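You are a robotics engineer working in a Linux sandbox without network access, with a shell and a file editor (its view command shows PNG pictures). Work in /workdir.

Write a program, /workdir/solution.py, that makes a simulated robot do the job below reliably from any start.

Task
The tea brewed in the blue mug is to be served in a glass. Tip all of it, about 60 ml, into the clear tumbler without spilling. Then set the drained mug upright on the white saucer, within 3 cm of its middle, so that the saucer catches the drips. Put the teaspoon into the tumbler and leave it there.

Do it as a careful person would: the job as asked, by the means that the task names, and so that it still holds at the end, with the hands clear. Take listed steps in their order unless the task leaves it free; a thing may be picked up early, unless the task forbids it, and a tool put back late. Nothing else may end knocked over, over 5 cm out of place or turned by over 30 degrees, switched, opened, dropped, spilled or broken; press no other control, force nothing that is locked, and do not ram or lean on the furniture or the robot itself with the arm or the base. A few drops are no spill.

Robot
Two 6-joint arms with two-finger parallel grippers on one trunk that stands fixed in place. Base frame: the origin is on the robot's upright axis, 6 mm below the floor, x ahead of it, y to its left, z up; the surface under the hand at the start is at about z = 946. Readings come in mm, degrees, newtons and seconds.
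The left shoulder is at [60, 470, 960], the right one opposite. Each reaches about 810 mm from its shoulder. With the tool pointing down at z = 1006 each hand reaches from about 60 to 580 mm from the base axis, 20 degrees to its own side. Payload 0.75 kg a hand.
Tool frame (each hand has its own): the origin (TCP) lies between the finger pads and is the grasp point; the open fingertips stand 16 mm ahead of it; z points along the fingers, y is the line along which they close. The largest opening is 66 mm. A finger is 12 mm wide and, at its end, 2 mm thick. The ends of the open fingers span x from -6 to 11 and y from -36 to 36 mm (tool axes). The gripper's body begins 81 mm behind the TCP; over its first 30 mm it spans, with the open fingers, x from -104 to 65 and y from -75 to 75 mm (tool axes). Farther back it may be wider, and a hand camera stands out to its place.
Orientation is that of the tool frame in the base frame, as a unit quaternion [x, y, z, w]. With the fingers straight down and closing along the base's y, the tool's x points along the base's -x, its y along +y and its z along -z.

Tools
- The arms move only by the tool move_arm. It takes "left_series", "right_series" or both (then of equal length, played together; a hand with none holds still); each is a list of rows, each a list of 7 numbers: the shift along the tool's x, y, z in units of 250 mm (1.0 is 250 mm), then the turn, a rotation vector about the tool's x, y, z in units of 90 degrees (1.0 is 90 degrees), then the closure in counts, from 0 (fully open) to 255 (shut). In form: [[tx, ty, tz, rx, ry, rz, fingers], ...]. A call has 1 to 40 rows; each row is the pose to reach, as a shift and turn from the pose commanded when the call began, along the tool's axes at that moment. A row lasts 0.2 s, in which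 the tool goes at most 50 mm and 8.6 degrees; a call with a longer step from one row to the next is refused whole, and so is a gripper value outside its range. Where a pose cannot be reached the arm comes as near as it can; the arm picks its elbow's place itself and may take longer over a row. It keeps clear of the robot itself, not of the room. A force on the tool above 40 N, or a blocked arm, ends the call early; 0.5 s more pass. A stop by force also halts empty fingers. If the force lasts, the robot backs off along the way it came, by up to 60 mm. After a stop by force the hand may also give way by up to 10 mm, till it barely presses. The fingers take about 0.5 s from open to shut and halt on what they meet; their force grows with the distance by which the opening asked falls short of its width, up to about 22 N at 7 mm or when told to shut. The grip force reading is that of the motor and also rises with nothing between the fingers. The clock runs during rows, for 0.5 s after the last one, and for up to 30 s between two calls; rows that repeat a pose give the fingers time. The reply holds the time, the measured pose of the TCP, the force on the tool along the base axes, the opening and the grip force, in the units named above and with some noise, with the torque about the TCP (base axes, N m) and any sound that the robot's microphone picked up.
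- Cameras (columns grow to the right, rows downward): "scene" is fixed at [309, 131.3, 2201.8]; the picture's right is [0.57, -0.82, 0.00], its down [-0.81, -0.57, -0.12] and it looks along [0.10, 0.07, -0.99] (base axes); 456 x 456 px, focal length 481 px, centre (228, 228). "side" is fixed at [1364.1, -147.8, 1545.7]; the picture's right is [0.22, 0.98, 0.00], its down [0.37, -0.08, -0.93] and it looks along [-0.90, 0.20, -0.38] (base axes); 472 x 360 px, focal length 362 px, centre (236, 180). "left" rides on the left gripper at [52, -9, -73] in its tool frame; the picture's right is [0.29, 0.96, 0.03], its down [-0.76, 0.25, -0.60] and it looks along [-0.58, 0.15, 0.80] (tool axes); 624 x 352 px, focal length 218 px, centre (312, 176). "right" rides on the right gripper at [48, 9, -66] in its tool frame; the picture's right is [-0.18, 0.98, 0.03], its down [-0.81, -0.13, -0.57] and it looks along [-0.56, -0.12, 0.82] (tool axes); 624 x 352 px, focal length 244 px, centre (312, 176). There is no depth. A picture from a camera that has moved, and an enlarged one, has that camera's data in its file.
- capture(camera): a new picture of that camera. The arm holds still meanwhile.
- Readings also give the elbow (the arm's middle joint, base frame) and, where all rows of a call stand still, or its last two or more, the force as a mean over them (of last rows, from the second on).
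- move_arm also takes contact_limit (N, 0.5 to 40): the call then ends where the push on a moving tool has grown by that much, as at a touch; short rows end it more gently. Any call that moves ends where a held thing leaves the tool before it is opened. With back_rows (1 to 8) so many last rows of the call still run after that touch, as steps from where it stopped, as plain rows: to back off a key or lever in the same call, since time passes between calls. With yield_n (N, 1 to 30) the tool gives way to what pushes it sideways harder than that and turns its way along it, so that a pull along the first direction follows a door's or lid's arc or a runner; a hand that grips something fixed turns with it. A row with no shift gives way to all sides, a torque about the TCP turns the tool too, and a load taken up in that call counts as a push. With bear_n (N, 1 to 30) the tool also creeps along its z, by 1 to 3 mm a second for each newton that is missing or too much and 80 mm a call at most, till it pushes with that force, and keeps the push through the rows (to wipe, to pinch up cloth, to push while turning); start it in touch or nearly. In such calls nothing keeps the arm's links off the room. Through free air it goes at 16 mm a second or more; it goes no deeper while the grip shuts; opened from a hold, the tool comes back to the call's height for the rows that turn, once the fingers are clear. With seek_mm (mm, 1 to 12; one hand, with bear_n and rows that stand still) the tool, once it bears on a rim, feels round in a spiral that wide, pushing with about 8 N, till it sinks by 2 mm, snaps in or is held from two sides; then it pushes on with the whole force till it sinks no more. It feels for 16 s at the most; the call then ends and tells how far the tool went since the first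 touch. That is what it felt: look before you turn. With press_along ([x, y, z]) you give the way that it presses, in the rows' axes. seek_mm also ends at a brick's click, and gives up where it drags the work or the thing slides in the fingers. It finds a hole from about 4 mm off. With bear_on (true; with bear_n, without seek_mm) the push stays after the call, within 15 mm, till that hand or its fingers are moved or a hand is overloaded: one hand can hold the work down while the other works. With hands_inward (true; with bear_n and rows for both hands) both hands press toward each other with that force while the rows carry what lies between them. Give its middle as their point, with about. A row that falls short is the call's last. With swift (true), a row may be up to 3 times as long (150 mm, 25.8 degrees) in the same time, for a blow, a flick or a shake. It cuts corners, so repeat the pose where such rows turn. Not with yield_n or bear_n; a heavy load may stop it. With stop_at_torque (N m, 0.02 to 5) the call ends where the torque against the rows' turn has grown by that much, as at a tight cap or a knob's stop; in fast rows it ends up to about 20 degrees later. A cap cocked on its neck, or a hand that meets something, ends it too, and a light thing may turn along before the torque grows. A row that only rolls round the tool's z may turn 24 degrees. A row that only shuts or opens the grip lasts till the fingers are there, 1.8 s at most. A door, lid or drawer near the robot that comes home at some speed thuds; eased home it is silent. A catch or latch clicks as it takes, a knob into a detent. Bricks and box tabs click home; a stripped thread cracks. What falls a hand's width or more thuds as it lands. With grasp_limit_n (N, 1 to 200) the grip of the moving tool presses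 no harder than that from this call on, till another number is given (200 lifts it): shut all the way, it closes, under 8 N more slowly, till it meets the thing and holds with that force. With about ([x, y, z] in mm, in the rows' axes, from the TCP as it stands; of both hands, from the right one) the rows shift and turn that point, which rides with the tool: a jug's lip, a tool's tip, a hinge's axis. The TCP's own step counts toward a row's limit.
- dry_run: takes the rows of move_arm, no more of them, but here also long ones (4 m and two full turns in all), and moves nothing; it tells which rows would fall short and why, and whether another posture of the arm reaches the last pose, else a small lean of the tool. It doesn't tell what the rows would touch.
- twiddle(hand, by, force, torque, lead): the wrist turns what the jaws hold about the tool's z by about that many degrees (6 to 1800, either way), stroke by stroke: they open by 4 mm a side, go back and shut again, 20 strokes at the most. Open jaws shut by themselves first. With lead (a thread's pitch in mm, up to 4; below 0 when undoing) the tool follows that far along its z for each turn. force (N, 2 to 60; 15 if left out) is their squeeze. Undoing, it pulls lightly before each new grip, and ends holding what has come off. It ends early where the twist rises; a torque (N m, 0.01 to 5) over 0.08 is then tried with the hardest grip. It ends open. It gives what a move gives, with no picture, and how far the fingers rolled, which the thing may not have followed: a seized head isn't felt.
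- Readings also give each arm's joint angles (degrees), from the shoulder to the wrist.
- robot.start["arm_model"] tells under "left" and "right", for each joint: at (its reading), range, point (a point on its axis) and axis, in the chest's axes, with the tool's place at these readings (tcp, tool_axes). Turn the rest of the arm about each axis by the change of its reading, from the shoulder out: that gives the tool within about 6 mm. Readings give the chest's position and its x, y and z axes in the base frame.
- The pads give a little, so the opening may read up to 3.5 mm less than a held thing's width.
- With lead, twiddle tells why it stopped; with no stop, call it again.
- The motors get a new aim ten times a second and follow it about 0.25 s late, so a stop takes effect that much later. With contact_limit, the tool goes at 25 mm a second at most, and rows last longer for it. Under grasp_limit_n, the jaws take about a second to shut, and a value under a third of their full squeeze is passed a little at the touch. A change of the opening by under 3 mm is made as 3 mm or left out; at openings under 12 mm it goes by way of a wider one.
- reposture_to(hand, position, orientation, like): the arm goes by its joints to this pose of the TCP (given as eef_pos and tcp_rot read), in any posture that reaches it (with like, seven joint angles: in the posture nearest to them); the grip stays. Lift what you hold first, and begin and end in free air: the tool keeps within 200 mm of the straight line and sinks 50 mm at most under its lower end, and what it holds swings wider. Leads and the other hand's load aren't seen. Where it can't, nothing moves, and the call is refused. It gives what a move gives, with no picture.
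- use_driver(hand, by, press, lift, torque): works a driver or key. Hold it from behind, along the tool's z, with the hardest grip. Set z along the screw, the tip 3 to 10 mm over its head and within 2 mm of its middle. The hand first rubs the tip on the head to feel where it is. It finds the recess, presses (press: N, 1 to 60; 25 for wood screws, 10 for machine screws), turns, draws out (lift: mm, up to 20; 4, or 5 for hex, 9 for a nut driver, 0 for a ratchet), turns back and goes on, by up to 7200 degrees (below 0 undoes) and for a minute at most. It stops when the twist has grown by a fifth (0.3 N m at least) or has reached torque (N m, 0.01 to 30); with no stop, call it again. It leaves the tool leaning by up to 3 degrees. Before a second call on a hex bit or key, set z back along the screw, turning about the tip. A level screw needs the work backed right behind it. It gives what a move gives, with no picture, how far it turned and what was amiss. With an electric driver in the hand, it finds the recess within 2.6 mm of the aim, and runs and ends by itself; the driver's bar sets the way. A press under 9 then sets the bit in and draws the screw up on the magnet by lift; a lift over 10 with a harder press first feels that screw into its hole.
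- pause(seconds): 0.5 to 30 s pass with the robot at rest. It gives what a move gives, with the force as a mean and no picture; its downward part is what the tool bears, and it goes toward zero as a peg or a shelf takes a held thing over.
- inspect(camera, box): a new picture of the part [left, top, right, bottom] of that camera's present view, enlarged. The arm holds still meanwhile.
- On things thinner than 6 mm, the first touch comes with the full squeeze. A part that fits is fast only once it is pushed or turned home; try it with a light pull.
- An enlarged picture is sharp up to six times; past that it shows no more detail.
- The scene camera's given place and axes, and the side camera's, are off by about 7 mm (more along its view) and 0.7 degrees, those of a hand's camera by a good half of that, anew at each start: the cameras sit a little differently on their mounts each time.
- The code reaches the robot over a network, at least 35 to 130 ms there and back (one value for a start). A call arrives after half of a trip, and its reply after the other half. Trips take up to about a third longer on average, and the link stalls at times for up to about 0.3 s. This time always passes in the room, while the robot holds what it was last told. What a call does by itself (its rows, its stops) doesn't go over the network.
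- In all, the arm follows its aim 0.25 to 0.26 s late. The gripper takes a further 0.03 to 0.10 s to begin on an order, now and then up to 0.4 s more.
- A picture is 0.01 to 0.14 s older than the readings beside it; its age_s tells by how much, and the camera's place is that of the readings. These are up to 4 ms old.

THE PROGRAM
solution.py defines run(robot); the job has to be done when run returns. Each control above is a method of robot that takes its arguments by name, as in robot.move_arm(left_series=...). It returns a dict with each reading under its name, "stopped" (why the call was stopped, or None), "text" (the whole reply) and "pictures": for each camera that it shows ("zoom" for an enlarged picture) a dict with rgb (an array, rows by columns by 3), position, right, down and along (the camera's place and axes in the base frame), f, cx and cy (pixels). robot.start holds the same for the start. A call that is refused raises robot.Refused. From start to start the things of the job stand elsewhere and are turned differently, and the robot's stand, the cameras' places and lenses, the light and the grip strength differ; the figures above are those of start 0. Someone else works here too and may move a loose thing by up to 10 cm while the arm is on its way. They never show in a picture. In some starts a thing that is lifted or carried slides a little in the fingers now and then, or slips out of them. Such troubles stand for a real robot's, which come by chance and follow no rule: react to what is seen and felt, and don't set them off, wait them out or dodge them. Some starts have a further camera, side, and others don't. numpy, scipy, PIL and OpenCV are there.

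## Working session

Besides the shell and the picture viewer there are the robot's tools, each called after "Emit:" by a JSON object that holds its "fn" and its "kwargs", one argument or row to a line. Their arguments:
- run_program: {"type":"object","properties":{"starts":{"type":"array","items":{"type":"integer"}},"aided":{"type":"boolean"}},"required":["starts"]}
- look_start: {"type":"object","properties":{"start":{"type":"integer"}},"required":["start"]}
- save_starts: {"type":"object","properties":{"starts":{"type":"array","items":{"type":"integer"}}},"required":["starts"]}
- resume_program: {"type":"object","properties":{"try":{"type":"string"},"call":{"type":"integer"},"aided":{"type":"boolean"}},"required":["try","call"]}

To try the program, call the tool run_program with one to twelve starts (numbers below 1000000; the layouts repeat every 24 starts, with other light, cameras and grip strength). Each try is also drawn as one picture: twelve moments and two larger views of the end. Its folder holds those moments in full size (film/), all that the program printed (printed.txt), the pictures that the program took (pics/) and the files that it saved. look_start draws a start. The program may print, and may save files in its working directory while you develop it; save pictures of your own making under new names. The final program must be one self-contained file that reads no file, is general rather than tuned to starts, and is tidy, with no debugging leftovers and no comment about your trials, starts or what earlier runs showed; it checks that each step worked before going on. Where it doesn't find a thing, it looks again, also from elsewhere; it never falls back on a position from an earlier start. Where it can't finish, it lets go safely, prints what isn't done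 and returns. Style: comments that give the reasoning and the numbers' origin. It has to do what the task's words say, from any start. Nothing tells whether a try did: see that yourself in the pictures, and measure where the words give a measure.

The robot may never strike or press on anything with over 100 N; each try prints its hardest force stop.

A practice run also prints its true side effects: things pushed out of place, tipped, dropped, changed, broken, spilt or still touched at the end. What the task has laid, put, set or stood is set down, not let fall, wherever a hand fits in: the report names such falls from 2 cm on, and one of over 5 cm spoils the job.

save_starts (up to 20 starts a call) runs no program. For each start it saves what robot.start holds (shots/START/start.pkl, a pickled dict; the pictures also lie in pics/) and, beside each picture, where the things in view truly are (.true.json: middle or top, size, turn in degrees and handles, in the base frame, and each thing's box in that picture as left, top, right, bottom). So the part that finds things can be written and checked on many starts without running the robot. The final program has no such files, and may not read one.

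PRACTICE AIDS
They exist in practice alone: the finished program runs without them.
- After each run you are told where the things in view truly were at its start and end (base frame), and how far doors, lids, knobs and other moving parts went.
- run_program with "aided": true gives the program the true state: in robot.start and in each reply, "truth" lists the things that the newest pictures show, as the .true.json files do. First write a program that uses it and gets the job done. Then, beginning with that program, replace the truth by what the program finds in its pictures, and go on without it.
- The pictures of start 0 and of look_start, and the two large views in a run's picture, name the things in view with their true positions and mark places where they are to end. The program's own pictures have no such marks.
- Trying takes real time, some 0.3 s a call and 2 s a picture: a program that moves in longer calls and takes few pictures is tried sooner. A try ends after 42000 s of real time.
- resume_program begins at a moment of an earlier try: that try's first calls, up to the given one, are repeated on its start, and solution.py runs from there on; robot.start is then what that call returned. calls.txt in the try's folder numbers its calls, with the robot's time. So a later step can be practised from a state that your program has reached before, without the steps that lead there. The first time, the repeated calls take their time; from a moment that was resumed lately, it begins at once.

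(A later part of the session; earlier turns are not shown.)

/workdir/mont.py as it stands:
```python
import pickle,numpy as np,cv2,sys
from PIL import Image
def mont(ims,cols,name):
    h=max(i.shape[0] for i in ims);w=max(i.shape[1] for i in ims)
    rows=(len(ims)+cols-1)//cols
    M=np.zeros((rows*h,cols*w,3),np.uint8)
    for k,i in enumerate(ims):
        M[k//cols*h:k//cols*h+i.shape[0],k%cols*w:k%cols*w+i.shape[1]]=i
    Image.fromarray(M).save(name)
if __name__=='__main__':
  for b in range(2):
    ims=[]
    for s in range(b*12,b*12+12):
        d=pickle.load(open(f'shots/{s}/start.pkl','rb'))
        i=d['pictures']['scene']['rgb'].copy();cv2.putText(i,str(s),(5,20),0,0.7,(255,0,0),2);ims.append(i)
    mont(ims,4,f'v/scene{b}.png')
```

```bash
cd /workdir && cat src/p5_plan.py
```

```text
# ---------------------------------------------------------------- grips and goals
# tool, entry: the tool's pose in the thing's frame when it holds it, and when the open jaws go in.
# widths: what the jaws read when they hold it. serves: whether the job can be done in this grip;
# the others only move the thing to a better place.
Grip = namedtuple('Grip', 'name tool entry opening widths dislike serves')
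Hold = namedtuple('Hold', 'arm branch grip')
# paths: the ways to choose from, each a row of the thing's poses that begins in free air.
Goal = namedtuple('Goal', 'paths dislike lets_go')

CARRY = {'mug': 45.0, 'spoon': 45.0}    # carried just high enough to pass over the saucer


def mug_grips():
    def through(height, depth, yaw, pitch):
        return shift(71.5, 0, height) @ turn('z', yaw) @ turn('y', 90 + pitch) @ shift(z=depth) @ shift(*-TIP)

    grips = []
    for side, pitch, skew in itertools.product((1, -1), (18, 26, 34), (-20, -10, 0, 10, 20)):
        # From the side, one finger through the handle: the bow then bears on both edges of that
        # finger and cannot pivot. The finger goes in where the loop leaves it 6 mm all round, and
        # rises to the bow's crest. Taken askew, the mug turns square to the jaws as it lifts.
        tool, entry = through(55.5, 17, 90 * side, pitch), through(49, 12, 90 * side + skew, pitch)
        dislike = (skew / 17) ** 2 + ((pitch - 22) / 25) ** 2
        grips.append(Grip('mug', tool, entry, 24.0, (5.0, 15.0), dislike, True))
    for around, side, pitch in itertools.product(range(60, 301, 30), (1, -1), (55, 70, 85)):
        # By the wall from above, 30 mm deep so that it hangs straight.
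        tool = (turn('z', around) @ shift(MUG_R - 2.5, 0, MUG_H - 30) @ turn('z', 90 * side)
                @ turn('y', 90 + pitch) @ shift(*-TIP))
        grips.append(Grip('mug', tool, tool, 32.0, (0.8, 12.0), 1 + ((85 - pitch) / 45) ** 2, False))
    return grips


def spoon_grips():
    grips = []
    for x, yaw, lean, roll in itertools.product((-36, -12), (0, 180), range(-42, 43, 14), range(-28, 29, 14)):
        # By the handle's edges. To serve, the fingers must be far enough back to stay above the
        # glass's rim, and the hand that way round in which its camera sees the bowl.
        tool = shift(x) @ turn('x', roll) @ turn('y', 180 - lean) @ turn('z', yaw) @ shift(*-TIP)
        dislike = (roll / 25) ** 2 + (lean / 42) ** 4
        grips.append(Grip('spoon', tool, tool, 26.0, (0.8, 11.0), dislike, x == -36 and yaw == 0))
    return grips


GRIPS = {'mug': mug_grips(), 'spoon': spoon_grips()}

# Balls (x, y, z, radius) that cover a carried thing, and upright cylinders (x, radius, top) that
# cover a standing one.
CARRIED = {'mug': np.array([(*26 * heading(a)[:2], z, 16) for a in np.arange(0, 360, 45.0) for z in (14, 81)]),
           'spoon': np.array([(-60, 0, 3, 10), (0, 0, 9, 8), (30, 0, 8, 14), (56, 0, 8, 14)], float)}
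STANDING = {'mug': [(0, MUG_R, MUG_H), (62, 16, 86)], 'glass': [(0, GLASS_R, GLASS_H)],
            'saucer': [(0, SAUCER_R, SAUCER_H)], 'spoon': [(-47, 24, 8), (0, 24, 14), (47, 24, 14)]}

# The pour as (tilt, lip short of the glass's axis, lip above its rim). 60 ml reach the lip at about
# 67 degrees and 90 ml at 60, so the lip is in place by 55. It stays as low as 15 mm between the
# mug's wall and the rim allow, and short of the middle because the stream arcs forward.
POUR = np.array([(0, 70, 48), (15, 60, 47), (30, 44, 45), (45, 24, 42), (55, 14, 37), (65, 12, 29),
                 (75, 12, 23), (88, 10, 18), (100, 8, 16), (112, 6, 16)], float)


def pouring(glass):
    """From any side of the glass, over the lip opposite the handle or a little beside it."""
    tilt, short, above = POUR.T
    lips = np.array([shift(-x, 0, GLASS_H + z) for x, z in zip(short, above)]) @ turn('y', tilt)
    choices = list(itertools.product(range(0, 360, 10), (-30, -15, 0, 15, 30)))
    paths = [standing(glass[:3, 3], way) @ lips @ shift(-MUG_R, 0, -MUG_H) @ turn('z', 180 + beside)
             for way, beside in choices]
    return Goal(np.array(paths), np.array([(beside / 60) ** 2 for _, beside in choices]), False)


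def setting_down(name, places, dislike=0.0):
    above = places.copy()
    above[:, 2, 3] = TABLE + CARRY[name]
    return Goal(np.stack([above, places], 1), dislike, True)


def onto_saucer(saucer):
    return setting_down('mug', shift(z=SAUCER_FLOOR) @ saucer @ turn('z', np.arange(0, 360, 10.0)))


def into_glass(glass):
    """Bowl first down the middle, then leaning toward the rim on which it is to rest."""
    choices = list(itertools.product(range(0, 360, 10), (-20, 20)))
    tip = shift(-SPOON_HALF, 0, -SPOON[-1, 2])
    paths = [[standing(glass[:3, 3], way) @ shift(-x * np.sign(lean), 0, z) @ turn('y', 90 + share * lean) @ tip
              for x, z, share in ((3, GLASS_H + 35, 0.4), (3, GLASS_H, 0.4), (8, 45, 0.5), (12, GLASS_FLOOR, 1))]
             for way, lean in choices]
    # Leaning away from the hand, it sinks out of the jaws by itself.
    return Goal(np.array(paths), np.array([0.5 * (lean > 0) for _, lean in choices]), True)


# ---------------------------------------------------------------- planning
def shortfall(value, least, ample):
    """0 where the value is ample, rising steeply toward the least that will do, infinite beyond."""
    share = np.maximum((ample - value) / (ample - least), 0)
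    return np.where(share > 1, np.inf, share ** 2 + 2 * share ** 8)


def overhead(arm, tools):
    """The tool poses raised clear of everything, and drawn in till the wrist is 540 mm from the shoulder."""
    out = tools.copy()
    out[..., 2, 3] = np.maximum(out[..., 2, 3], TABLE + 240)
    wrist = out[..., :3, 3] - HAND * out[..., :3, 2] - arm.shoulder
    excess = np.hypot(wrist[..., 0], wrist[..., 1]) - np.sqrt(np.maximum(540 ** 2 - wrist[..., 2] ** 2, 200 ** 2))
    out[..., :3, 3] -= np.maximum(excess, 0)[..., None] * heading(bearing(wrist))
    return out


def way_in(arm, tools):
    """Stations on the way to a grip: overhead, two for looking, 45 mm before the thing, and at it."""
    near = tools @ shift(z=-45)
    # A level hand has to come down behind the thing. A steep one is above it already, and with the
    # arm stretched it has to give way toward the shoulder as it rises.
    level = np.hypot(tools[..., 0, 2], tools[..., 1, 2])[..., None, None] ** 4
    back = near + level * (shift(z=15) @ tools @ shift(z=-85) - near)
    top = overhead(arm, back)
    second = back + 0.15 * (1 - level) * (top - back)
    return np.stack([top, back + 0.42 * (top - back), second, near, tools], -3)


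class Planner:
    """Chooses among grips and paths by cost: the sum of what each lacks in margin."""

    REGRIP = 3.0    # cost of having to set the thing down and take it anew

    def __init__(self, table, arms):
        self.table, self.arms = table, arms

    def gaps(self, balls, radii, arm, but):
        """Least distance, for each path, between the balls and all that stands on the table."""
        cylinders = [(*(place @ shift(x))[:2, 3], radius, top) for name, place in self.table.places.items()
                     if name != but for x, radius, top in STANDING[name]]
        cylinders += [(*other.rest[:2, 3], 110.0, 600.0) for other in self.arms if other is not arm]
        gap = np.inf
        for x, y, radius, top in cylinders + self.table.others:
            beside = np.maximum(np.hypot(balls[..., 0] - x, balls[..., 1] - y) - radius, 0)
            gap = np.minimum(gap, (np.hypot(beside, np.maximum(balls[..., 2] - TABLE - top, 0)) - radii).min((1, 2)))
        return gap

    def cost(self, hold, tools, carried=False):
        """Cost of each row of tool poses; `carried` also keeps the held thing clear of the others."""
        arm, branch, grip = hold
        q = arm.joints(tools, branch)
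        low, high = q.min(1).T, q.max(1).T
        # The joints' ranges, less some degrees. With the elbow under 40, friction reads as a force
        # that stops the arm; with the wrist straight, its two rolling joints whirl.
        cost = (shortfall(high[1], 67, 58) + 2 * shortfall(low[2], 42, 64) + shortfall(high[2], 160, 145)
                + shortfall((branch * q[..., 4]).min(1), 11, 25) + shortfall(low[4], -99, -88)
                + shortfall(high[4], 120, 110) + shortfall(np.abs(q[..., [3, 5]]).max((1, 2)), 165, 145))
        cost[(np.abs(np.diff(q, axis=1)) > 90).any((1, 2))] = np.inf
        able = np.isfinite(cost)
        if not able.any():
            return cost
        tools, q = tools[able], q[able]
        hand = hand_balls(grip.opening)
        body = hand[:, 3] > 12
        elbow = arm.shoulder + (turn('z', q[..., 0]) @ turn('y', q[..., 1] + CRANK))[..., None, :3, 2] * UPPER_ARM
        forearm = elbow + np.linspace(0, 0.85, 6)[:, None] * (apply(tools, -HAND * UP[None]) - elbow)
        balls = apply(tools, hand[:, :3])
        gap = np.minimum(self.gaps(balls, hand[:, 3], arm, grip.name), self.gaps(forearm, 38.0, arm, grip.name))
        if carried:
            thing = CARRIED[grip.name]
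            gap = np.minimum(gap, self.gaps(apply(tools @ inv(grip.tool), thing[:, :3]), thing[:, 3], arm, grip.name))
        floor = (balls[:, :, body, 2] - hand[body, 3]).min((1, 2)) - TABLE
        cost[able] += 2 * shortfall(gap, 6, 26) + shortfall(floor, 8, 22)
        return cost

    def entry_cost(self, hold, places, leaving=False):
        """Cost of reaching for the thing at each place, or of leaving it there."""
        grip = hold.grip
        way = way_in(hold.arm, places @ (placed(grip.tool, grip.entry) if leaving else grip.entry))
        parts = np.arange(3)[:, None, None] / 3
        between = way[:, :-1, None] + parts * np.diff(way, axis=1)[:, :, None]
        return self.cost(hold, np.concatenate([between.reshape(len(way), -1, 4, 4), way[:, -1:]], 1))

    def goal_cost(self, hold, goal):
        cost = goal.dislike + self.cost(hold, goal.paths @ hold.grip.tool)
        able = np.isfinite(cost)
        if goal.lets_go and able.any():
            cost[able] += 0.5 * self.entry_cost(hold, goal.paths[able, -1], leaving=True)
        return cost

    def route(self, hold, start, end):
        """Cost and corners of the best way for the held thing: straight, round the glass or over it."""
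        middle = nudged(start, twist_between(start, end) / 2)
        ways = [[end]]
        for around, radius in itertools.product(np.arange(0, 360, 45.0), (130, 230)):
            corner = middle.copy()
            corner[:2, 3] = (self.table.places['glass'][:3, 3] + radius * heading(around))[:2]
            ways.append([corner, end])
        ways.append([shift(z=max(TABLE + MUG_H + 30 - pose[2, 3], 1)) @ pose for pose in (start, end)] + [end])
        best = np.inf, None
        for way in ways:
            poses = sampled([start] + way, 20, 6)
            steps = np.diff(poses[:, :3, 3], axis=0)
            swing = np.linalg.norm(twist_between(start, end)[3:])
            effort = (np.linalg.norm(steps, axis=1).sum() + 4 * np.abs(steps[:, 2]).sum() + 2 * swing) / 2000
            lack = self.cost(hold, (poses @ hold.grip.tool)[None], carried=True)[0]
            best = min(best, (0.5 * lack + effort, way), key=first)
            if lack < 0.1:
                break
        return best

    def onward(self, hold, start, goals, bound=np.inf):
        """Cost, route and path for the first goal, chosen with an eye to the later ones."""
        costs = self.goal_cost(hold, goals[0])
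        # A path that begins near the present pose is the likelier to be reachable from it.
        paths = goals[0].paths
        turns = np.linalg.norm(paths[:, 0, :3, :3] - start[:3, :3], axis=(1, 2))
        best = bound, None, None
        for tried, k in enumerate(np.argsort(costs + 0.1 * turns)[:30]):
            if costs[k] >= best[0] or (tried >= 4 and best[1]):
                break
            cost, way = self.route(hold, start, paths[k, 0])
            cost += costs[k]
            if goals[1:] and cost < best[0]:
                cost += self.onward(hold, paths[k, 0], goals[1:], self.REGRIP)[0]
            if cost < best[0]:
                best = cost, way, paths[k]
        return best

    def holds(self, name, serving):
        return [Hold(arm, branch, grip) for arm in self.arms for branch in (1, -1)
                for grip in GRIPS[name] if grip.serves or not serving]

    def outlook(self, hold, goals):
        """The least that the goals can cost in this hold, leaving the routes aside."""
        costs = [self.goal_cost(hold, goal).min() for goal in goals]
        return hold.grip.dislike + costs[0] + np.minimum(costs[1:], self.REGRIP).sum()

    def best_hold(self, name, place, goals, serving=True):
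        """Cost and hold in which to take the thing from that place to the goals; None if there is none."""
        entries = [(self.entry_cost(hold, place[None])[0], hold) for hold in self.holds(name, serving)]
        ranked = sorted(((entry + self.outlook(hold, goals), entry + hold.grip.dislike, hold)
                         for entry, hold in entries if np.isfinite(entry)), key=first)
        best = np.inf, None
        for tried, (least, spent, hold) in enumerate(ranked):
            if least >= best[0] or (tried >= 6 and best[1]):
                break
            cost, way, _ = self.onward(hold, shift(z=CARRY[name]) @ place, goals, best[0] - spent)
            if way:
                best = spent + cost, hold
        return best

    def better_places(self, name, goals):
        """The goal of setting the thing down on bare table from where the goals can be reached."""
        grid = itertools.product(range(340, 720, 40), range(-640, 680, 40))
        places = np.concatenate([shift(x, y, TABLE) @ turn('z', np.arange(0, 360, 30.0)) for x, y in grid])
        for x, radius, _ in STANDING[name]:
            places = places[self.table.room((places @ shift(x))[:, :3, 3]) > radius + 25]
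        worth = np.full(len(places), np.inf)
        for arm in self.arms:
            outlooks = [(self.outlook(hold, goals), hold) for hold in self.holds(name, True) if hold.arm is arm]
            for outlook, hold in sorted(outlooks, key=first)[:6]:
                worth = np.minimum(worth, outlook + self.entry_cost(hold, places))
        distance = np.linalg.norm(places[:, :2, 3] - self.table.places[name][:2, 3], axis=1)
        return setting_down(name, places, 2 * worth + distance / 1000)
```

```bash
cd /workdir && cat src/p6_job.py; cat devhook.py; cat x1.py; cat t6.py; cat sf.py
```

```text
# ---------------------------------------------------------------- the job
LOOSE = 16.0     # an opening in which a handle is just free

Step = namedtuple('Step', 'text thing target goal action')


class Job:
    def __init__(self, robot):
        self.robot = robot
        self.arms = [Arm(robot, side) for side in ('left', 'right')]
        self.table = Table(robot, self.arms)
        self.planner = Planner(self.table, self.arms)
        self.hold = None
        self.steps = [Step('tip the tea into the tumbler', 'mug', 'glass', pouring, self.pour),
                      Step('set the mug on the saucer', 'mug', 'saucer', onto_saucer, self.stand_on_saucer),
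                      Step('put the spoon into the tumbler', 'spoon', 'glass', into_glass, self.put_in_glass)]

    # ------------------------------------------------------------ looking
    def survey(self, names):
        self.table.refresh()
        fits = {name: self.table.find(name) for name in names}
        for name, fit in fits.items():
            if not fit:
                raise Trouble(f'the {name} is not to be seen')
        self.table.chart()
        return fits

    def sight(self, arm, name):
        """Correct the arm by a thing on the table that its camera shows. Returns whether it did."""
        view, look, place = arm.view(), LOOKS[name], self.table.places[name]
        self.table.confirm(name)
        sight = view.trace(look[0], place)[0].mean(0) - view.pose[:3, 3]
        reach = 8 + 3 * arm.scatter()
        depths = np.linspace(-0.7, 0.7, 7) * reach
        guess = view.search(look, [shift(*(d * unit(sight))) @ place for d in depths],
                            reach * view.f / np.linalg.norm(sight), 2.0)[0][1]
        fit = view.fit(look, guess, [8, 8, 8, 3, 3, 0.01 if name == 'glass' else 4], 6)
        if fit.in_view < 0.2 or fit.support < 0.6:
            return False
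        believed = arm.pose
        arm.learn(lambda error: believed @ inv(arm.links(error)[2]) @ place, fit, [0.7, 0.7, 0.7, 1.5, 1.5, 2])
        return True

    def actual(self):
        """The hold as it is, with the slip."""
        arm, _, grip = self.hold
        return self.hold._replace(grip=grip._replace(tool=grip.tool @ inv(arm.slip(arm.error))))

    def carried(self):
        """Where the held thing is believed to be."""
        return self.hold.arm.pose @ inv(self.actual().grip.tool)

    def check_hold(self):
        """See by the hand's camera how the thing sits in the fingers now."""
        arm, _, grip = self.hold
        view, look = arm.view(), counted_from(grip.tool, LOOKS[grip.name])
        view.pose = arm.mount
        sigma = [2, 1, 2, 4, 5, 4]
        fit = view.fit(look, arm.slip(arm.error), sigma, 6)
        arm.allow_slip(sigma)
        if fit.support < 0.75:
            swings = itertools.product(range(-24, 25, 8), range(-36, 37, 9), range(-14, 15, 7))
            guess = view.search(look, [nudged(np.eye(4), np.array([0, 0, 0, *s])) for s in swings], 21, 3.0)[0][1]
            other = view.fit(look, guess, 2 * np.array(sigma), 8)
            if other.support > max(fit.support + 0.1, 0.6):
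                fit = other
                arm.allow_slip(2 * np.array(sigma), fit.pose)
        if fit.support > 0.55:
            arm.learn(arm.slip, fit, [0.7, 0.7, 0.7, 1, 2, 1])

    def sight_from_above(self):
        """Correct the arm by where the overhead camera shows the mug that it holds."""
        self.check_hold()
        arm, _, grip = self.hold
        middle = (self.carried() @ shift(z=60))[:3, 3]
        view = self.table.zoom(middle, 110)
        guess = view.search(LOOKS['mug'], [self.carried()], 30 * view.f / view.local(middle)[2], 2.0)[0][1]
        fit = view.fit(LOOKS['mug'], guess, [10, 10, 10, 4, 4, 4], 5)
        if fit.support < 0.4:
            raise Trouble('the mug is not seen in the hand')
        arm.learn(lambda error: arm.links(error)[2] @ arm.slip(error) @ inv(grip.tool), fit, [1, 1, 5, 1, 1, 2])

    # ------------------------------------------------------------ handling
    def take(self, hold):
        arm, branch, grip = hold
        place = self.table.places[grip.name]
        *stations, grasp = way_in(arm, place @ grip.entry)
        arm.swing_to(stations[0], branch)
        for station in stations[1:]:
            arm.go([station])
            seen = self.sight(arm, grip.name)
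        if not seen:
            raise Trouble(f'the {arm.side} hand does not see the {grip.name}')
        arm.opening = grip.opening
        arm.settle(grasp @ shift(z=-30), 1.5)
        self.sight(arm, grip.name)
        if grip.name == 'spoon':
            arm.touch_down(grasp)
        else:
            arm.settle(grasp @ shift(z=-26), 1.5)
            arm.go([grasp], 30.0)
            arm.opening = LOOSE
            arm.go([place @ placed(grip.entry, grip.tool)], 15.0, touching=True)
        arm.set_opening(0.0)
        arm.wait(0.5)
        self.hold = hold
        arm.allow_slip([3, 1, 3, 5, 5, 5], np.eye(4))
        arm.bear(float(grip.name == 'mug'))
        self.carry([shift(z=CARRY[grip.name]) @ self.carried()], 40.0)
        self.check_hold()

    def carry(self, poses, speed=90.0, spin=25.0):
        arm, _, grip = self.actual()
        arm.go(np.asarray(poses) @ grip.tool, speed, spin)
        if not grip.widths[0] < arm.width < grip.widths[1]:
            self.hold, arm.loaded = None, 0.0
            raise Trouble(f'the jaws read {arm.width:.1f} mm, so they do not hold the {grip.name}')

    def let_go(self):
        arm, _, grip = self.hold
        # The arm would spring up by the weight that it no longer bears.
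        arm.bear(0.0)
        out = arm.pose
        if grip.name == 'mug':
            lower = grip.tool[2, 3] - grip.entry[2, 3] + 3
            if MODE == 0:
                arm.squeeze = 3.0
                arm.go([shift(z=-lower) @ out], 10.0, touching=True)
                arm.set_opening(LOOSE)
            elif MODE == 1:
                arm.go([shift(z=-lower) @ out], 10.0, touching=True)
                arm.set_opening(LOOSE)
            elif MODE == 2:
                arm.squeeze = 3.0
                arm.go([shift(z=-lower) @ out @ shift(z=-5)], 10.0, touching=True)
                arm.set_opening(arm.width + 3.5)
                arm.set_opening(LOOSE + 2)
            arm.squeeze = FIRM
        else:
            arm.set_opening(grip.opening)
        stations, self.hold = way_in(arm, arm.pose), None
        arm.go(stations[3:4], 40.0)
        arm.go(stations[2::-1])
        arm.opening = OPENING
        arm.go([stations[0]])
        arm.swing_to(arm.rest, 1)

    def set_down(self, place):
        self.hold.arm.touch_down(place @ self.actual().grip.tool)
        self.let_go()

    # ------------------------------------------------------------ the steps
    def pour(self, path):
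        for stations in (path[:1], path[1:4], path[4:5]):
            self.carry(stations, 60.0, 15.0)
            self.sight_from_above()
            self.table.confirm('glass')
        self.carry(path[4:], 20.0, 5.0)
        self.hold.arm.wait(3.0)
        self.carry(path[::-1], 60.0, 20.0)

    def stand_on_saucer(self, path):
        self.sight_from_above()
        self.set_down(path[-1])
        self.table.places['mug'] = path[-1]

    def put_in_glass(self, path):
        arm = self.hold.arm
        for station in path[:2]:
            self.carry([station], 50.0)
            self.check_hold()
            self.sight(arm, 'glass')
            self.carry([station], 50.0)
        self.carry(path[2:], 30.0)
        self.let_go()

    def advance(self):
        step = self.steps[0]
        name, planner = step.thing, self.planner
        if not self.hold:
            self.survey({name, 'glass'})
        goals = [s.goal(self.table.places[s.target]) for s in self.steps if s.thing == name]
        direct = True
        if not self.hold:
            place = self.table.places[name]
            cost, hold = planner.best_hold(name, place, goals)
            if cost > planner.REGRIP:
                detour, mover = planner.best_hold(name, place, [planner.better_places(name, goals)], serving=False)
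                if detour + planner.REGRIP < cost:
                    hold, direct = mover, False
            if not hold:
                raise Trouble(f'no hand can reach the {name}')
            self.take(hold)
        _, way, path = planner.onward(self.actual(), self.carried(), goals)
        if way and direct:
            self.carry(way)
            step.action(path)
            self.steps.pop(0)
            return
        _, way, path = planner.onward(self.actual(), self.carried(), [planner.better_places(name, goals)])
        if not way:
            raise Trouble(f'there is no way on with the {name}')
        self.carry(way)
        self.set_down(path[-1])

    def work(self):
        self.table.level(self.survey(LOOKS))
        for _ in range(8):
            if self.steps:
                self.advance()


def run(robot):
    job = Job(robot)
    try:
        job.work()
    except (Trouble, robot.Refused) as trouble:
        print('Stopped:', trouble)

# ======================= dev hook
import pickle as _pk, traceback as _tb, time as _tm
_L=[];_F=open('log.txt','w');_S={'clock':0,'truth':{},'n':0,'job':None,'pic':0}
def _log(*a): print(f"[{_S['n']:3d} {_S['clock']:6.1f}]",*a,file=_F,flush=True)
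def _r(v,d=1): return str((np.round(v,d) if d else np.round(v).astype(int)).tolist()).replace(', ',' ').replace('-0.0','0').replace('0.0 ','0 ')
_NM={'mug':'blue mug','glass':'tumbler','saucer':'saucer','spoon':'teaspoon'}
class _Robot:
    def __init__(s,r): s._r=r;s.start=r.start;s.Refused=r.Refused;s._note(r.start)
    def _note(s,o):
        _S['clock']=o.get('clock',_S['clock'])
        for t in o.get('truth') or []:
            old=_S['truth'].get(t['name'])
            if old is None or np.abs(np.subtract(old['centre'],t['centre'])).max()>0.9:
                _S['truth'][t['name']]=t
                if t['name'] in _NM.values() or old: _log('   TRUTH',t['name'],*[str(t.get(k,'')).replace('.0','') for k in('centre','yaw','tilt','foot_top_z','handles')])
    def __getattr__(s,k):
        f=getattr(s._r,k)
        def g(**kw):
            try: o=f(**kw)
            except Exception as e: _log('REFUSED',k,e);raise
            _S['n']+=1;s._note(o)
            tx=o.get('text','')
            if o.get('stopped'): _log('STOPPED',k,o['stopped'])
            for key in o:
                if 'sound' in key and o[key]: _log('SOUND',o[key])
            _L.append((_S['n'],k,tx[:1500]))
            return o
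        return g
def _wrap(cls,name,before=None,after=None):
    f=getattr(cls,name)
    def g(self,*a,**kw):
        b=before(self,*a,**kw) if before else None
        try: o=f(self,*a,**kw)
        except Trouble as e:
            if not getattr(e,'seen',0): e.seen=1;_log('TROUBLE in',name,e)
            raise
        if after: after(self,o,b,*a,**kw)
        return o
    setattr(cls,name,g)
def _fit(view,fit,b,look,guess,sigma,slack=4.0):
    who=[f.name for f in _tb.extract_stack() if f.name not in('g','_fit','fit','<genexpr>','<dictcomp>','<listcomp>')][-2:]
    if who[-1]=='find_mount': return
    im=(255*(view.rgb/255.)**.75).astype('u1');im[view.hidden>0,1]//=2;im=np.ascontiguousarray(im)
    for u,v in view.trace(look[0],fit.pose)[1]:
        if abs(u)<3000 and abs(v)<3000: cv2.circle(im,(int(round(u)),int(round(v))),1,(255,0,0),-1)
    if not hasattr(view,'num'): _S['pic']+=1;view.num=_S['pic']
    tag=f"{view.num} {who[0]}.{who[1]} v{fit.in_view:.2f} s{fit.support:.2f}"
    cv2.putText(im,tag,(4,20),0,.7,(0,255,0),2);cv2.imwrite(f'f{view.num:03d}.jpg',im[...,::-1])
    _log('  fit',tag,look[1],_r(twist_between(guess,fit.pose)))
_wrap(View,'fit',None,_fit)
_wrap(Arm,'learn',lambda s,*a:s.pose,lambda s,o,b,expect,fit,sigma:_log('  learn',s.side,'d',_r(twist_between(b,s.pose)),'res',_r(twist_between(expect(s.error),fit.pose)),'slip',_r(s.error[9:]),'sc',_r(s.scatter())))
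_wrap(Arm,'follow',None,lambda s,o,b,path,touching=False:_log(' move',s.side[0],len(path),'at',_r(s.pose[:3,3],0),'off',_r(twist_between(path[-1],s.pose)),'q',_r(s.q,0),'w',s.width,'T' if touching else ''))
_wrap(Arm,'swing_to',None,lambda s,o,b,pose,br:_log(' swing',s.side[0],'at',_r(s.pose[:3,3],0),'off',_r(twist_between(pose,s.pose)),'q',_r(s.q,0)))
_wrap(Arm,'set_opening',None,lambda s,o,b,w:_log(' open',w,s.width))
def _view(s,v,b):
    j=_S['job'];_pk.dump(dict(rgb=v.rgb,pose=v.pose,f=v.f,centre=v.centre,hidden=v.hidden,mount=s.mount,tool=s.pose,places=dict(j.table.places),grip=j.hold and j.hold.grip.tool,truth=dict(_S['truth']),width=s.width),open(f"h{_S['pic']+1:03d}.pkl",'wb'))
_wrap(Arm,'view',None,_view)
_wrap(Table,'find',None,lambda s,o,b,name,*a:_log('find',name,o and (_r(o.pose[:3,3]),_r(bearing(o.pose[:3,0])),'above',_r(o.above))))
_wrap(Table,'level',None,lambda s,o,b,f:_log('level',_r(s.rise),{k:_r(p[:2,3]) for k,p in s.places.items()}))
_wrap(Table,'confirm')
def _hd(h): return h and f"{h.arm.side} {h.branch} {h.grip.name} p{_r(h.grip.tool[:3,3],0)} z{_r(h.grip.tool[:3,2],2)} x{_r(h.grip.tool[:3,0],2)} serves={h.grip.serves}"
_wrap(Planner,'best_hold',None,lambda s,o,b,*a,**k:_log('best_hold',_r(o[0],2),_hd(o[1])))
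def _car(j,*a,**k):
    if not j.hold: return
    P=j.carried();n=j.hold.grip.name;pt=(P@(shift(73,0,55) if n=='mug' else shift(0,0,7)))[:3,3];s=''
    t=_S['truth'].get(_NM[n]);g=_S['truth'].get('tumbler')
    if t and g:
        off=np.array([*g['centre'][:2],g['foot_top_z'][0]])-j.table.places['glass'][:3,3]
        try:
            tp=t['centre']
            if n=='mug':
                h=t['handles'];h=h[0] if isinstance(h,list) and not np.isscalar(h[0]) else h
                tp=h if not isinstance(h,dict) else [v for v in h.values() if isinstance(v,list) and len(v)==3][0]
            s=f'TRUE-BELIEF {_r(np.array(tp)-off-pt)}'
        except Exception as e: s=repr(e)
    _log('  held',n,_r(pt),'tilt',_r(tilt_of(P)),'yaw',_r(bearing(P[:3,0])),s)
for _n in('carry','check_hold','sight_from_above'): _wrap(Job,_n,None,_car)
for _n in [k for k in vars(Job) if k in('take','pour','stand_on_saucer','put_in_glass','set_down','let_go','recover','survey','sight')]:
    _wrap(Job,_n,(lambda n:lambda j,*a,**k:(_S.update(job=j),n!='sight' and _log('==',n)))(_n))
_run=run
def run(robot):
    try: _run(_Robot(robot))
    except Exception: _log(_tb.format_exc());print(_tb.format_exc()[-400:])
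    _log('END');print('clock',_S['clock'],'calls',_S['n']);_pk.dump(_L,open('texts.pkl','wb'))

def _work(self):
    global MODE
    self.table.level(self.survey(LOOKS))
    home=self.table.places['mug']
    for MODE in (0,1,2,0,1,2):
        self.survey(['mug']);place=self.table.places['mug']
        c,hold=self.planner.best_hold('mug',place,[setting_down('mug',home[None])]);arm=hold.arm
        try: self.take(hold)
        except Trouble: arm.opening=66;arm.go([overhead(arm,arm.pose)]);arm.swing_to(arm.rest,1);continue
        def rep(tag):
            t=_S['truth']['blue mug'];c=self.carried()
            return (tag,'w',arm.width,'slip',_r(arm.error[12:],0),'true',t['tilt'],t['yaw'],'bel',_r(tilt_of(c),0),_r(bearing(c[:3,0]),0))
        a=rep('lift');self.sight_from_above();self.carry([shift(z=45)@home]);self.sight_from_above();b=rep('| level')
        arm.touch_down(home@self.actual().grip.tool);t0=_S['truth']['blue mug'];self.let_go()
        t=_S['truth']['blue mug'];_log('RESULT',MODE,*a,*b,'| tilt',t0['tilt'],'kick',np.subtract(t['handles'],t0['handles'])[0])
Job.work=_work
from devv import *
G=load(1,2,3,4,5);globals().update(G)
class R:
    def __init__(s,n): s.start=pickle.load(open(f'shots/{n}/start.pkl','rb'))
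def desc(h):
    t=h.grip.tool
    return f"{h.arm.side[0]}{h.branch:+d} z=({t[0,2]:.2f},{t[1,2]:.2f},{t[2,2]:.2f}){'' if h.grip.serves else ' X'}"
for n in map(int,sys.argv[2:]):
    r=R(n);arms=[Arm(r,k) for k in('left','right')];T=Table(r,arms);tr=truth(n)
    for k in NM:
        P=tpose(G,tr,k);P[2,3]=TABLE;T.places[k]=P
    T.chart();PL=Planner(T,arms);t0=time.time();s=f'{n} o{len(T.others)}'
    name=sys.argv[1]
    goals=[pouring(T.places['glass']),onto_saucer(T.places['saucer'])] if name=='mug' else [into_glass(T.places['glass'])]
    if name=='spoon': T.places['mug']=standing(T.places['saucer'][:3,3],-90)
    for it in range(4):
        c,h=PL.best_hold(name,T.places[name],goals);here=shift(z=CARRY[name])@T.places[name]
        if h:
            s+=f' | {desc(h)} {c:.2f}'
            while goals:
                c,way,path=PL.onward(h,here,goals)
                if not way: break
                s+=f' >{len(way)} {c:.2f}';here=path[0];goals=goals[1:]
            if not goals: break
        g=PL.better_places(name,goals)
        if not h:
            c,h=PL.best_hold(name,T.places[name],[g],False)
            if not h: s+=' NO HOLD';break
            s+=f' | {desc(h)} {c:.2f}'
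        c,way,path=PL.onward(h,here,[g])
        if not way: s+=' NO ASIDE';break
        T.places[name]=path[-1];s+=f' ASIDE {path[-1][:2,3].round()} {bearing(path[-1][:3,0]):.0f} {c:.2f}'
    print(s,f'{time.time()-t0:.1f}s',flush=True)
import sys,glob,cv2,numpy as np
from mont import mont
# sf.py cols width run:n,n,n run:n ...
cols=int(sys.argv[1]);W=int(sys.argv[2]);ims=[]
for a in sys.argv[3:]:
    r,ns=a.split(':');d=sorted(glob.glob(f'runs/*{r}'))[-1]
    for n in ns.split(','):
        im=cv2.imread(f'{d}/f{int(n):03d}.jpg' if n.isdigit() else glob.glob(f'{d}/{n}')[0])[...,::-1];k=min(W/im.shape[1],0.75*W/im.shape[0])
        ims.append(cv2.resize(im,None,fx=k,fy=k,interpolation=cv2.INTER_AREA))
mont(ims,cols,'v/a.png')
```

```bash
cd /workdir && nproc && cat devv.py && (for g in "0 1 2 3 4 5" "6 7 8 9 10 11" "12 13 14 15 16 17" "18 19 20 21 22 23"; do OMP_NUM_THREADS=1 python3 t6.py mug $g > /tmp/m_${g%% *}.txt 2>&1 & done; wait; cat /tmp/m_0.txt /tmp/m_6.txt /tmp/m_12.txt /tmp/m_18.txt)
```

```text
2
import pickle,glob,json,time,sys
from mont import mont
def load(*parts):
    g={};exec(compile(''.join(open(f).read() for p in parts for f in glob.glob(f'src/p{p}_*.py')),'cat','exec'),g);return g
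def overlay(view,outline,pose,k=1,col=(255,0,0),im=None):
    import cv2,numpy as np
    if im is None:
        im=(255*(view.rgb/255.)**.75).astype('u1');im[view.hidden>0,1]+=30;im=cv2.resize(im,None,fx=k,fy=k,interpolation=cv2.INTER_CUBIC)
    for u,v in view.trace(outline,pose)[1]:
        if abs(u)<3000 and abs(v)<3000: cv2.circle(im,(int(round((u+.5)*k-.5)),int(round((v+.5)*k-.5))),1,col,-1)
    return im
NM={'mug':'blue mug','glass':'tumbler','saucer':'saucer','spoon':'teaspoon'}
def truth(s): return {t['name']:t for t in json.load(open(f'shots/{s}/pics/000_scene.true.json'))['things']}
def tpose(g,T,n):
    import numpy as np
    t=T[NM[n]];c=np.array(t['centre']);c[2]=t['foot_top_z'][0]
    if n=='mug': c-=19*g['heading'](t['yaw'])
    return g['standing'](c,t['yaw'])
0 o1 | l+1 z=(0.00,0.57,-0.82) X 1.99 ASIDE [500. 400.] -90 0.55 | l+1 z=(0.00,0.90,-0.44) 0.48 >2 0.46 >1 0.09 2.9s
1 o0 | r+1 z=(0.00,0.90,-0.44) 2.05 ASIDE [340. 200.] -60 1.72 | l+1 z=(0.00,0.90,-0.44) 0.33 >1 0.30 >1 0.09 2.7s
2 o0 NO HOLD 3.6s
3 o0 | l+1 z=(0.00,0.83,-0.56) 0.75 >1 0.22 >1 0.11 0.3s
4 o0 | l+1 z=(0.00,0.83,-0.56) 0.74 >1 0.21 >1 0.08 0.3s
5 o0 | r+1 z=(0.00,0.90,-0.44) 0.52 >1 0.47 >1 0.20 0.8s
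6 o1 | r+1 z=(0.00,0.83,-0.56) 1.29 >2 0.36 >1 0.08 1.6s
7 o0 NO HOLD 4.0s
8 o1 NO HOLD 2.2s
9 o2 | r+1 z=(0.00,0.90,-0.44) 7.04 >1 6.94 >1 0.42 1.5s
10 o1 | r+1 z=(0.00,0.90,-0.44) 0.43 >1 0.25 >1 0.11 1.0s
11 o0 | l+1 z=(0.00,0.90,-0.44) 1.47 >2 1.03 >1 0.19 0.9s
12 o0 | r+1 z=(0.00,0.90,-0.44) 4.88 ASIDE [380.  40.] -90 4.85 | l+1 z=(0.00,0.90,-0.44) 2.96 >1 2.94 >1 2.59 3.9s
13 o1 | r+1 z=(0.00,0.90,-0.44) 0.64 >1 0.46 >2 0.20 1.1s
14 o2 | l+1 z=(0.00,0.90,-0.44) 0.33 >1 0.30 >1 0.20 0.9s
15 o1 NO HOLD 8.5s
16 o1 | r+1 z=(0.00,0.90,-0.44) 3.03 >1 2.38 >2 0.22 0.7s
17 o0 | l+1 z=(0.00,0.95,-0.31) 4.55 >1 2.64 >1 0.38 0.9s
18 o0 NO HOLD 8.2s
19 o0 | r+1 z=(0.00,0.83,-0.56) 0.93 >1 0.27 >2 0.16 1.1s
20 o0 | r+1 z=(0.00,0.83,-0.56) 7.85 ASIDE [ 700. -320.] -120 7.00 | r-1 z=(0.00,0.95,-0.31) 3.57 >1 2.02 >1 0.61 3.2s
21 o0 | r+1 z=(0.00,0.95,-0.31) 5.54 ASIDE [340. 200.] -60 3.64 | l+1 z=(0.00,0.90,-0.44) 0.38 >1 0.35 >1 0.11 1.7s
22 o2 | r+1 z=(0.00,0.83,-0.56) 1.24 >1 0.51 >1 0.17 0.9s
23 o0 | r+1 z=(0.00,0.83,-0.56) 1.04 >1 0.41 >1 0.20 0.3s
```

```bash
cd /workdir && (for g in "0 1 2 3 4 5" "6 7 8 9 10 11" "12 13 14 15 16 17" "18 19 20 21 22 23"; do OMP_NUM_THREADS=1 python3 t6.py spoon $g > /tmp/s_${g%% *}.txt 2>&1 & done; wait; cat /tmp/s_0.txt /tmp/s_6.txt /tmp/s_12.txt /tmp/s_18.txt); cat t7.py; python3 t7.py
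```

```text
0 o1 | l+1 z=(0.24,0.23,-0.94) 2.77 >2 2.24 0.5s
1 o0 | l+1 z=(0.24,0.23,-0.94) 2.33 >2 2.01 0.5s
2 o0 | l+1 z=(-0.24,-0.23,-0.94) X 2.57 ASIDE [460. 400.] 60 2.25 | l+1 z=(0.47,0.00,-0.88) 1.54 >2 1.35 2.4s
3 o0 | l+1 z=(-0.24,-0.23,-0.94) X 2.94 ASIDE [420. 320.] 30 2.61 | l+1 z=(0.47,0.00,-0.88) 1.67 >2 1.47 0.9s
4 o0 | l+1 z=(0.00,0.00,-1.00) 2.42 >2 2.24 0.2s
5 o0 | l+1 z=(-0.24,0.23,-0.94) X 2.90 ASIDE [500. 320.] -90 2.57 | l+1 z=(0.24,0.00,-0.97) 1.75 >2 1.74 2.2s
6 o1 | r+1 z=(0.00,0.00,-1.00) 2.49 >3 2.21 0.3s
7 o0 | l+1 z=(-0.24,0.00,-0.97) X 2.61 ASIDE [540. 400.] -90 2.59 | l+1 z=(0.47,0.00,-0.88) 1.73 >2 1.48 2.7s
8 o1 | l+1 z=(0.00,0.00,-1.00) 2.83 >2 2.35 0.4s
9 o2 | l+1 z=(0.00,0.00,-1.00) 3.65 >2 2.62 0.1s
10 o1 | l+1 z=(-0.67,-0.18,-0.72) X 4.70 ASIDE [420.  40.] 60 2.96 | r+1 z=(0.47,0.00,-0.88) 1.62 >2 1.42 0.9s
11 o0 | l+1 z=(0.47,0.00,-0.88) 2.45 >2 2.25 0.1s
12 o0 | l+1 z=(0.00,-0.24,-0.97) 3.33 >2 3.01 0.2s
13 o1 NO HOLD 1.2s
14 o2 | l+1 z=(0.24,0.00,-0.97) 1.70 >2 1.68 0.4s
15 o1 | l+1 z=(0.00,0.00,-1.00) 2.33 >2 2.18 0.3s
16 o1 | l+1 z=(0.00,-0.24,-0.97) 4.47 >2 3.79 0.1s
17 o0 | l+1 z=(0.47,0.00,-0.88) 1.56 >2 1.36 0.7s
18 o0 | l+1 z=(0.47,-0.41,-0.78) 3.37 >2 1.91 0.3s
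19 o0 | r-1 z=(0.67,0.18,-0.72) 8.42 >2 6.01 0.3s
20 o0 | l+1 z=(0.00,0.00,-1.00) 2.44 >2 2.28 0.4s
21 o0 | l+1 z=(0.24,-0.23,-0.94) 2.33 >2 2.01 0.4s
22 o2 | l+1 z=(0.47,0.21,-0.86) 3.95 >2 3.12 0.2s
23 o0 | l+1 z=(0.24,-0.23,-0.94) 4.73 ASIDE [420.  40.] 30 4.40 | r+1 z=(0.47,0.00,-0.88) 2.95 >2 2.75 1.4s
from devv import *
G=load(1,2,3,4,5);globals().update(G)
ims=[]
for n in range(24):
    tr=truth(n);im=np.full((190,400,3),255,'u1')
    px=lambda p:(int(220-p[1]/4.5),int(195-p[0]/4.5))
    for y in(470,-470):
        cv2.circle(im,px((60,y)),4,(0,0,0),-1);cv2.circle(im,px((60,y)),int(700/4.5),(200,200,200),1);cv2.circle(im,px((60,y)),int(540/4.5),(225,225,225),1)
    for k,col in zip(NM,((0,0,255),(0,160,0),(120,120,120),(255,0,0))):
        P=tpose(G,tr,k)
        if k=='spoon':
            cv2.line(im,px((P@shift(-70))[:3,3]),px((P@shift(40))[:3,3]),col,1);cv2.circle(im,px((P@shift(50))[:3,3]),4,col,-1)
        else:
            for x,r,_ in STANDING[k]: cv2.circle(im,px((P@shift(x))[:3,3]),int(r/4.5),col,1)
    for k,t in tr.items():
        if k not in NM.values() and t['size'][2]>40 and t['size'][0]<250: cv2.circle(im,px(t['centre']),int(max(t['size'][:2])/9),(200,150,0),1)
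    cv2.putText(im,str(n),(3,20),0,.6,(0,0,0),1);im[-1]=0;im[:,-1]=0;ims.append(im)
mont(ims,4,'v/a.png')
print({k:(t['size'],t['foot_top_z']) for k,t in truth(9).items()})
{'blue mug': ([116.0, 78.0, 95.0], [933.0, 1028.0]), 'tumbler': ([80.0, 78.0, 92.0], [933.0, 1025.0]), 'saucer': ([150.0, 148.0, 20.0], [933.0, 953.0]), 'teaspoon': ([140.0, 29.0, 14.0], [933.0, 947.0]), 'bamboo trivet': ([168.0, 168.0, 8.0], [933.0, 941.0]), 'milk jug': ([115.0, 75.0, 100.0], [933.0, 1033.0])}
```

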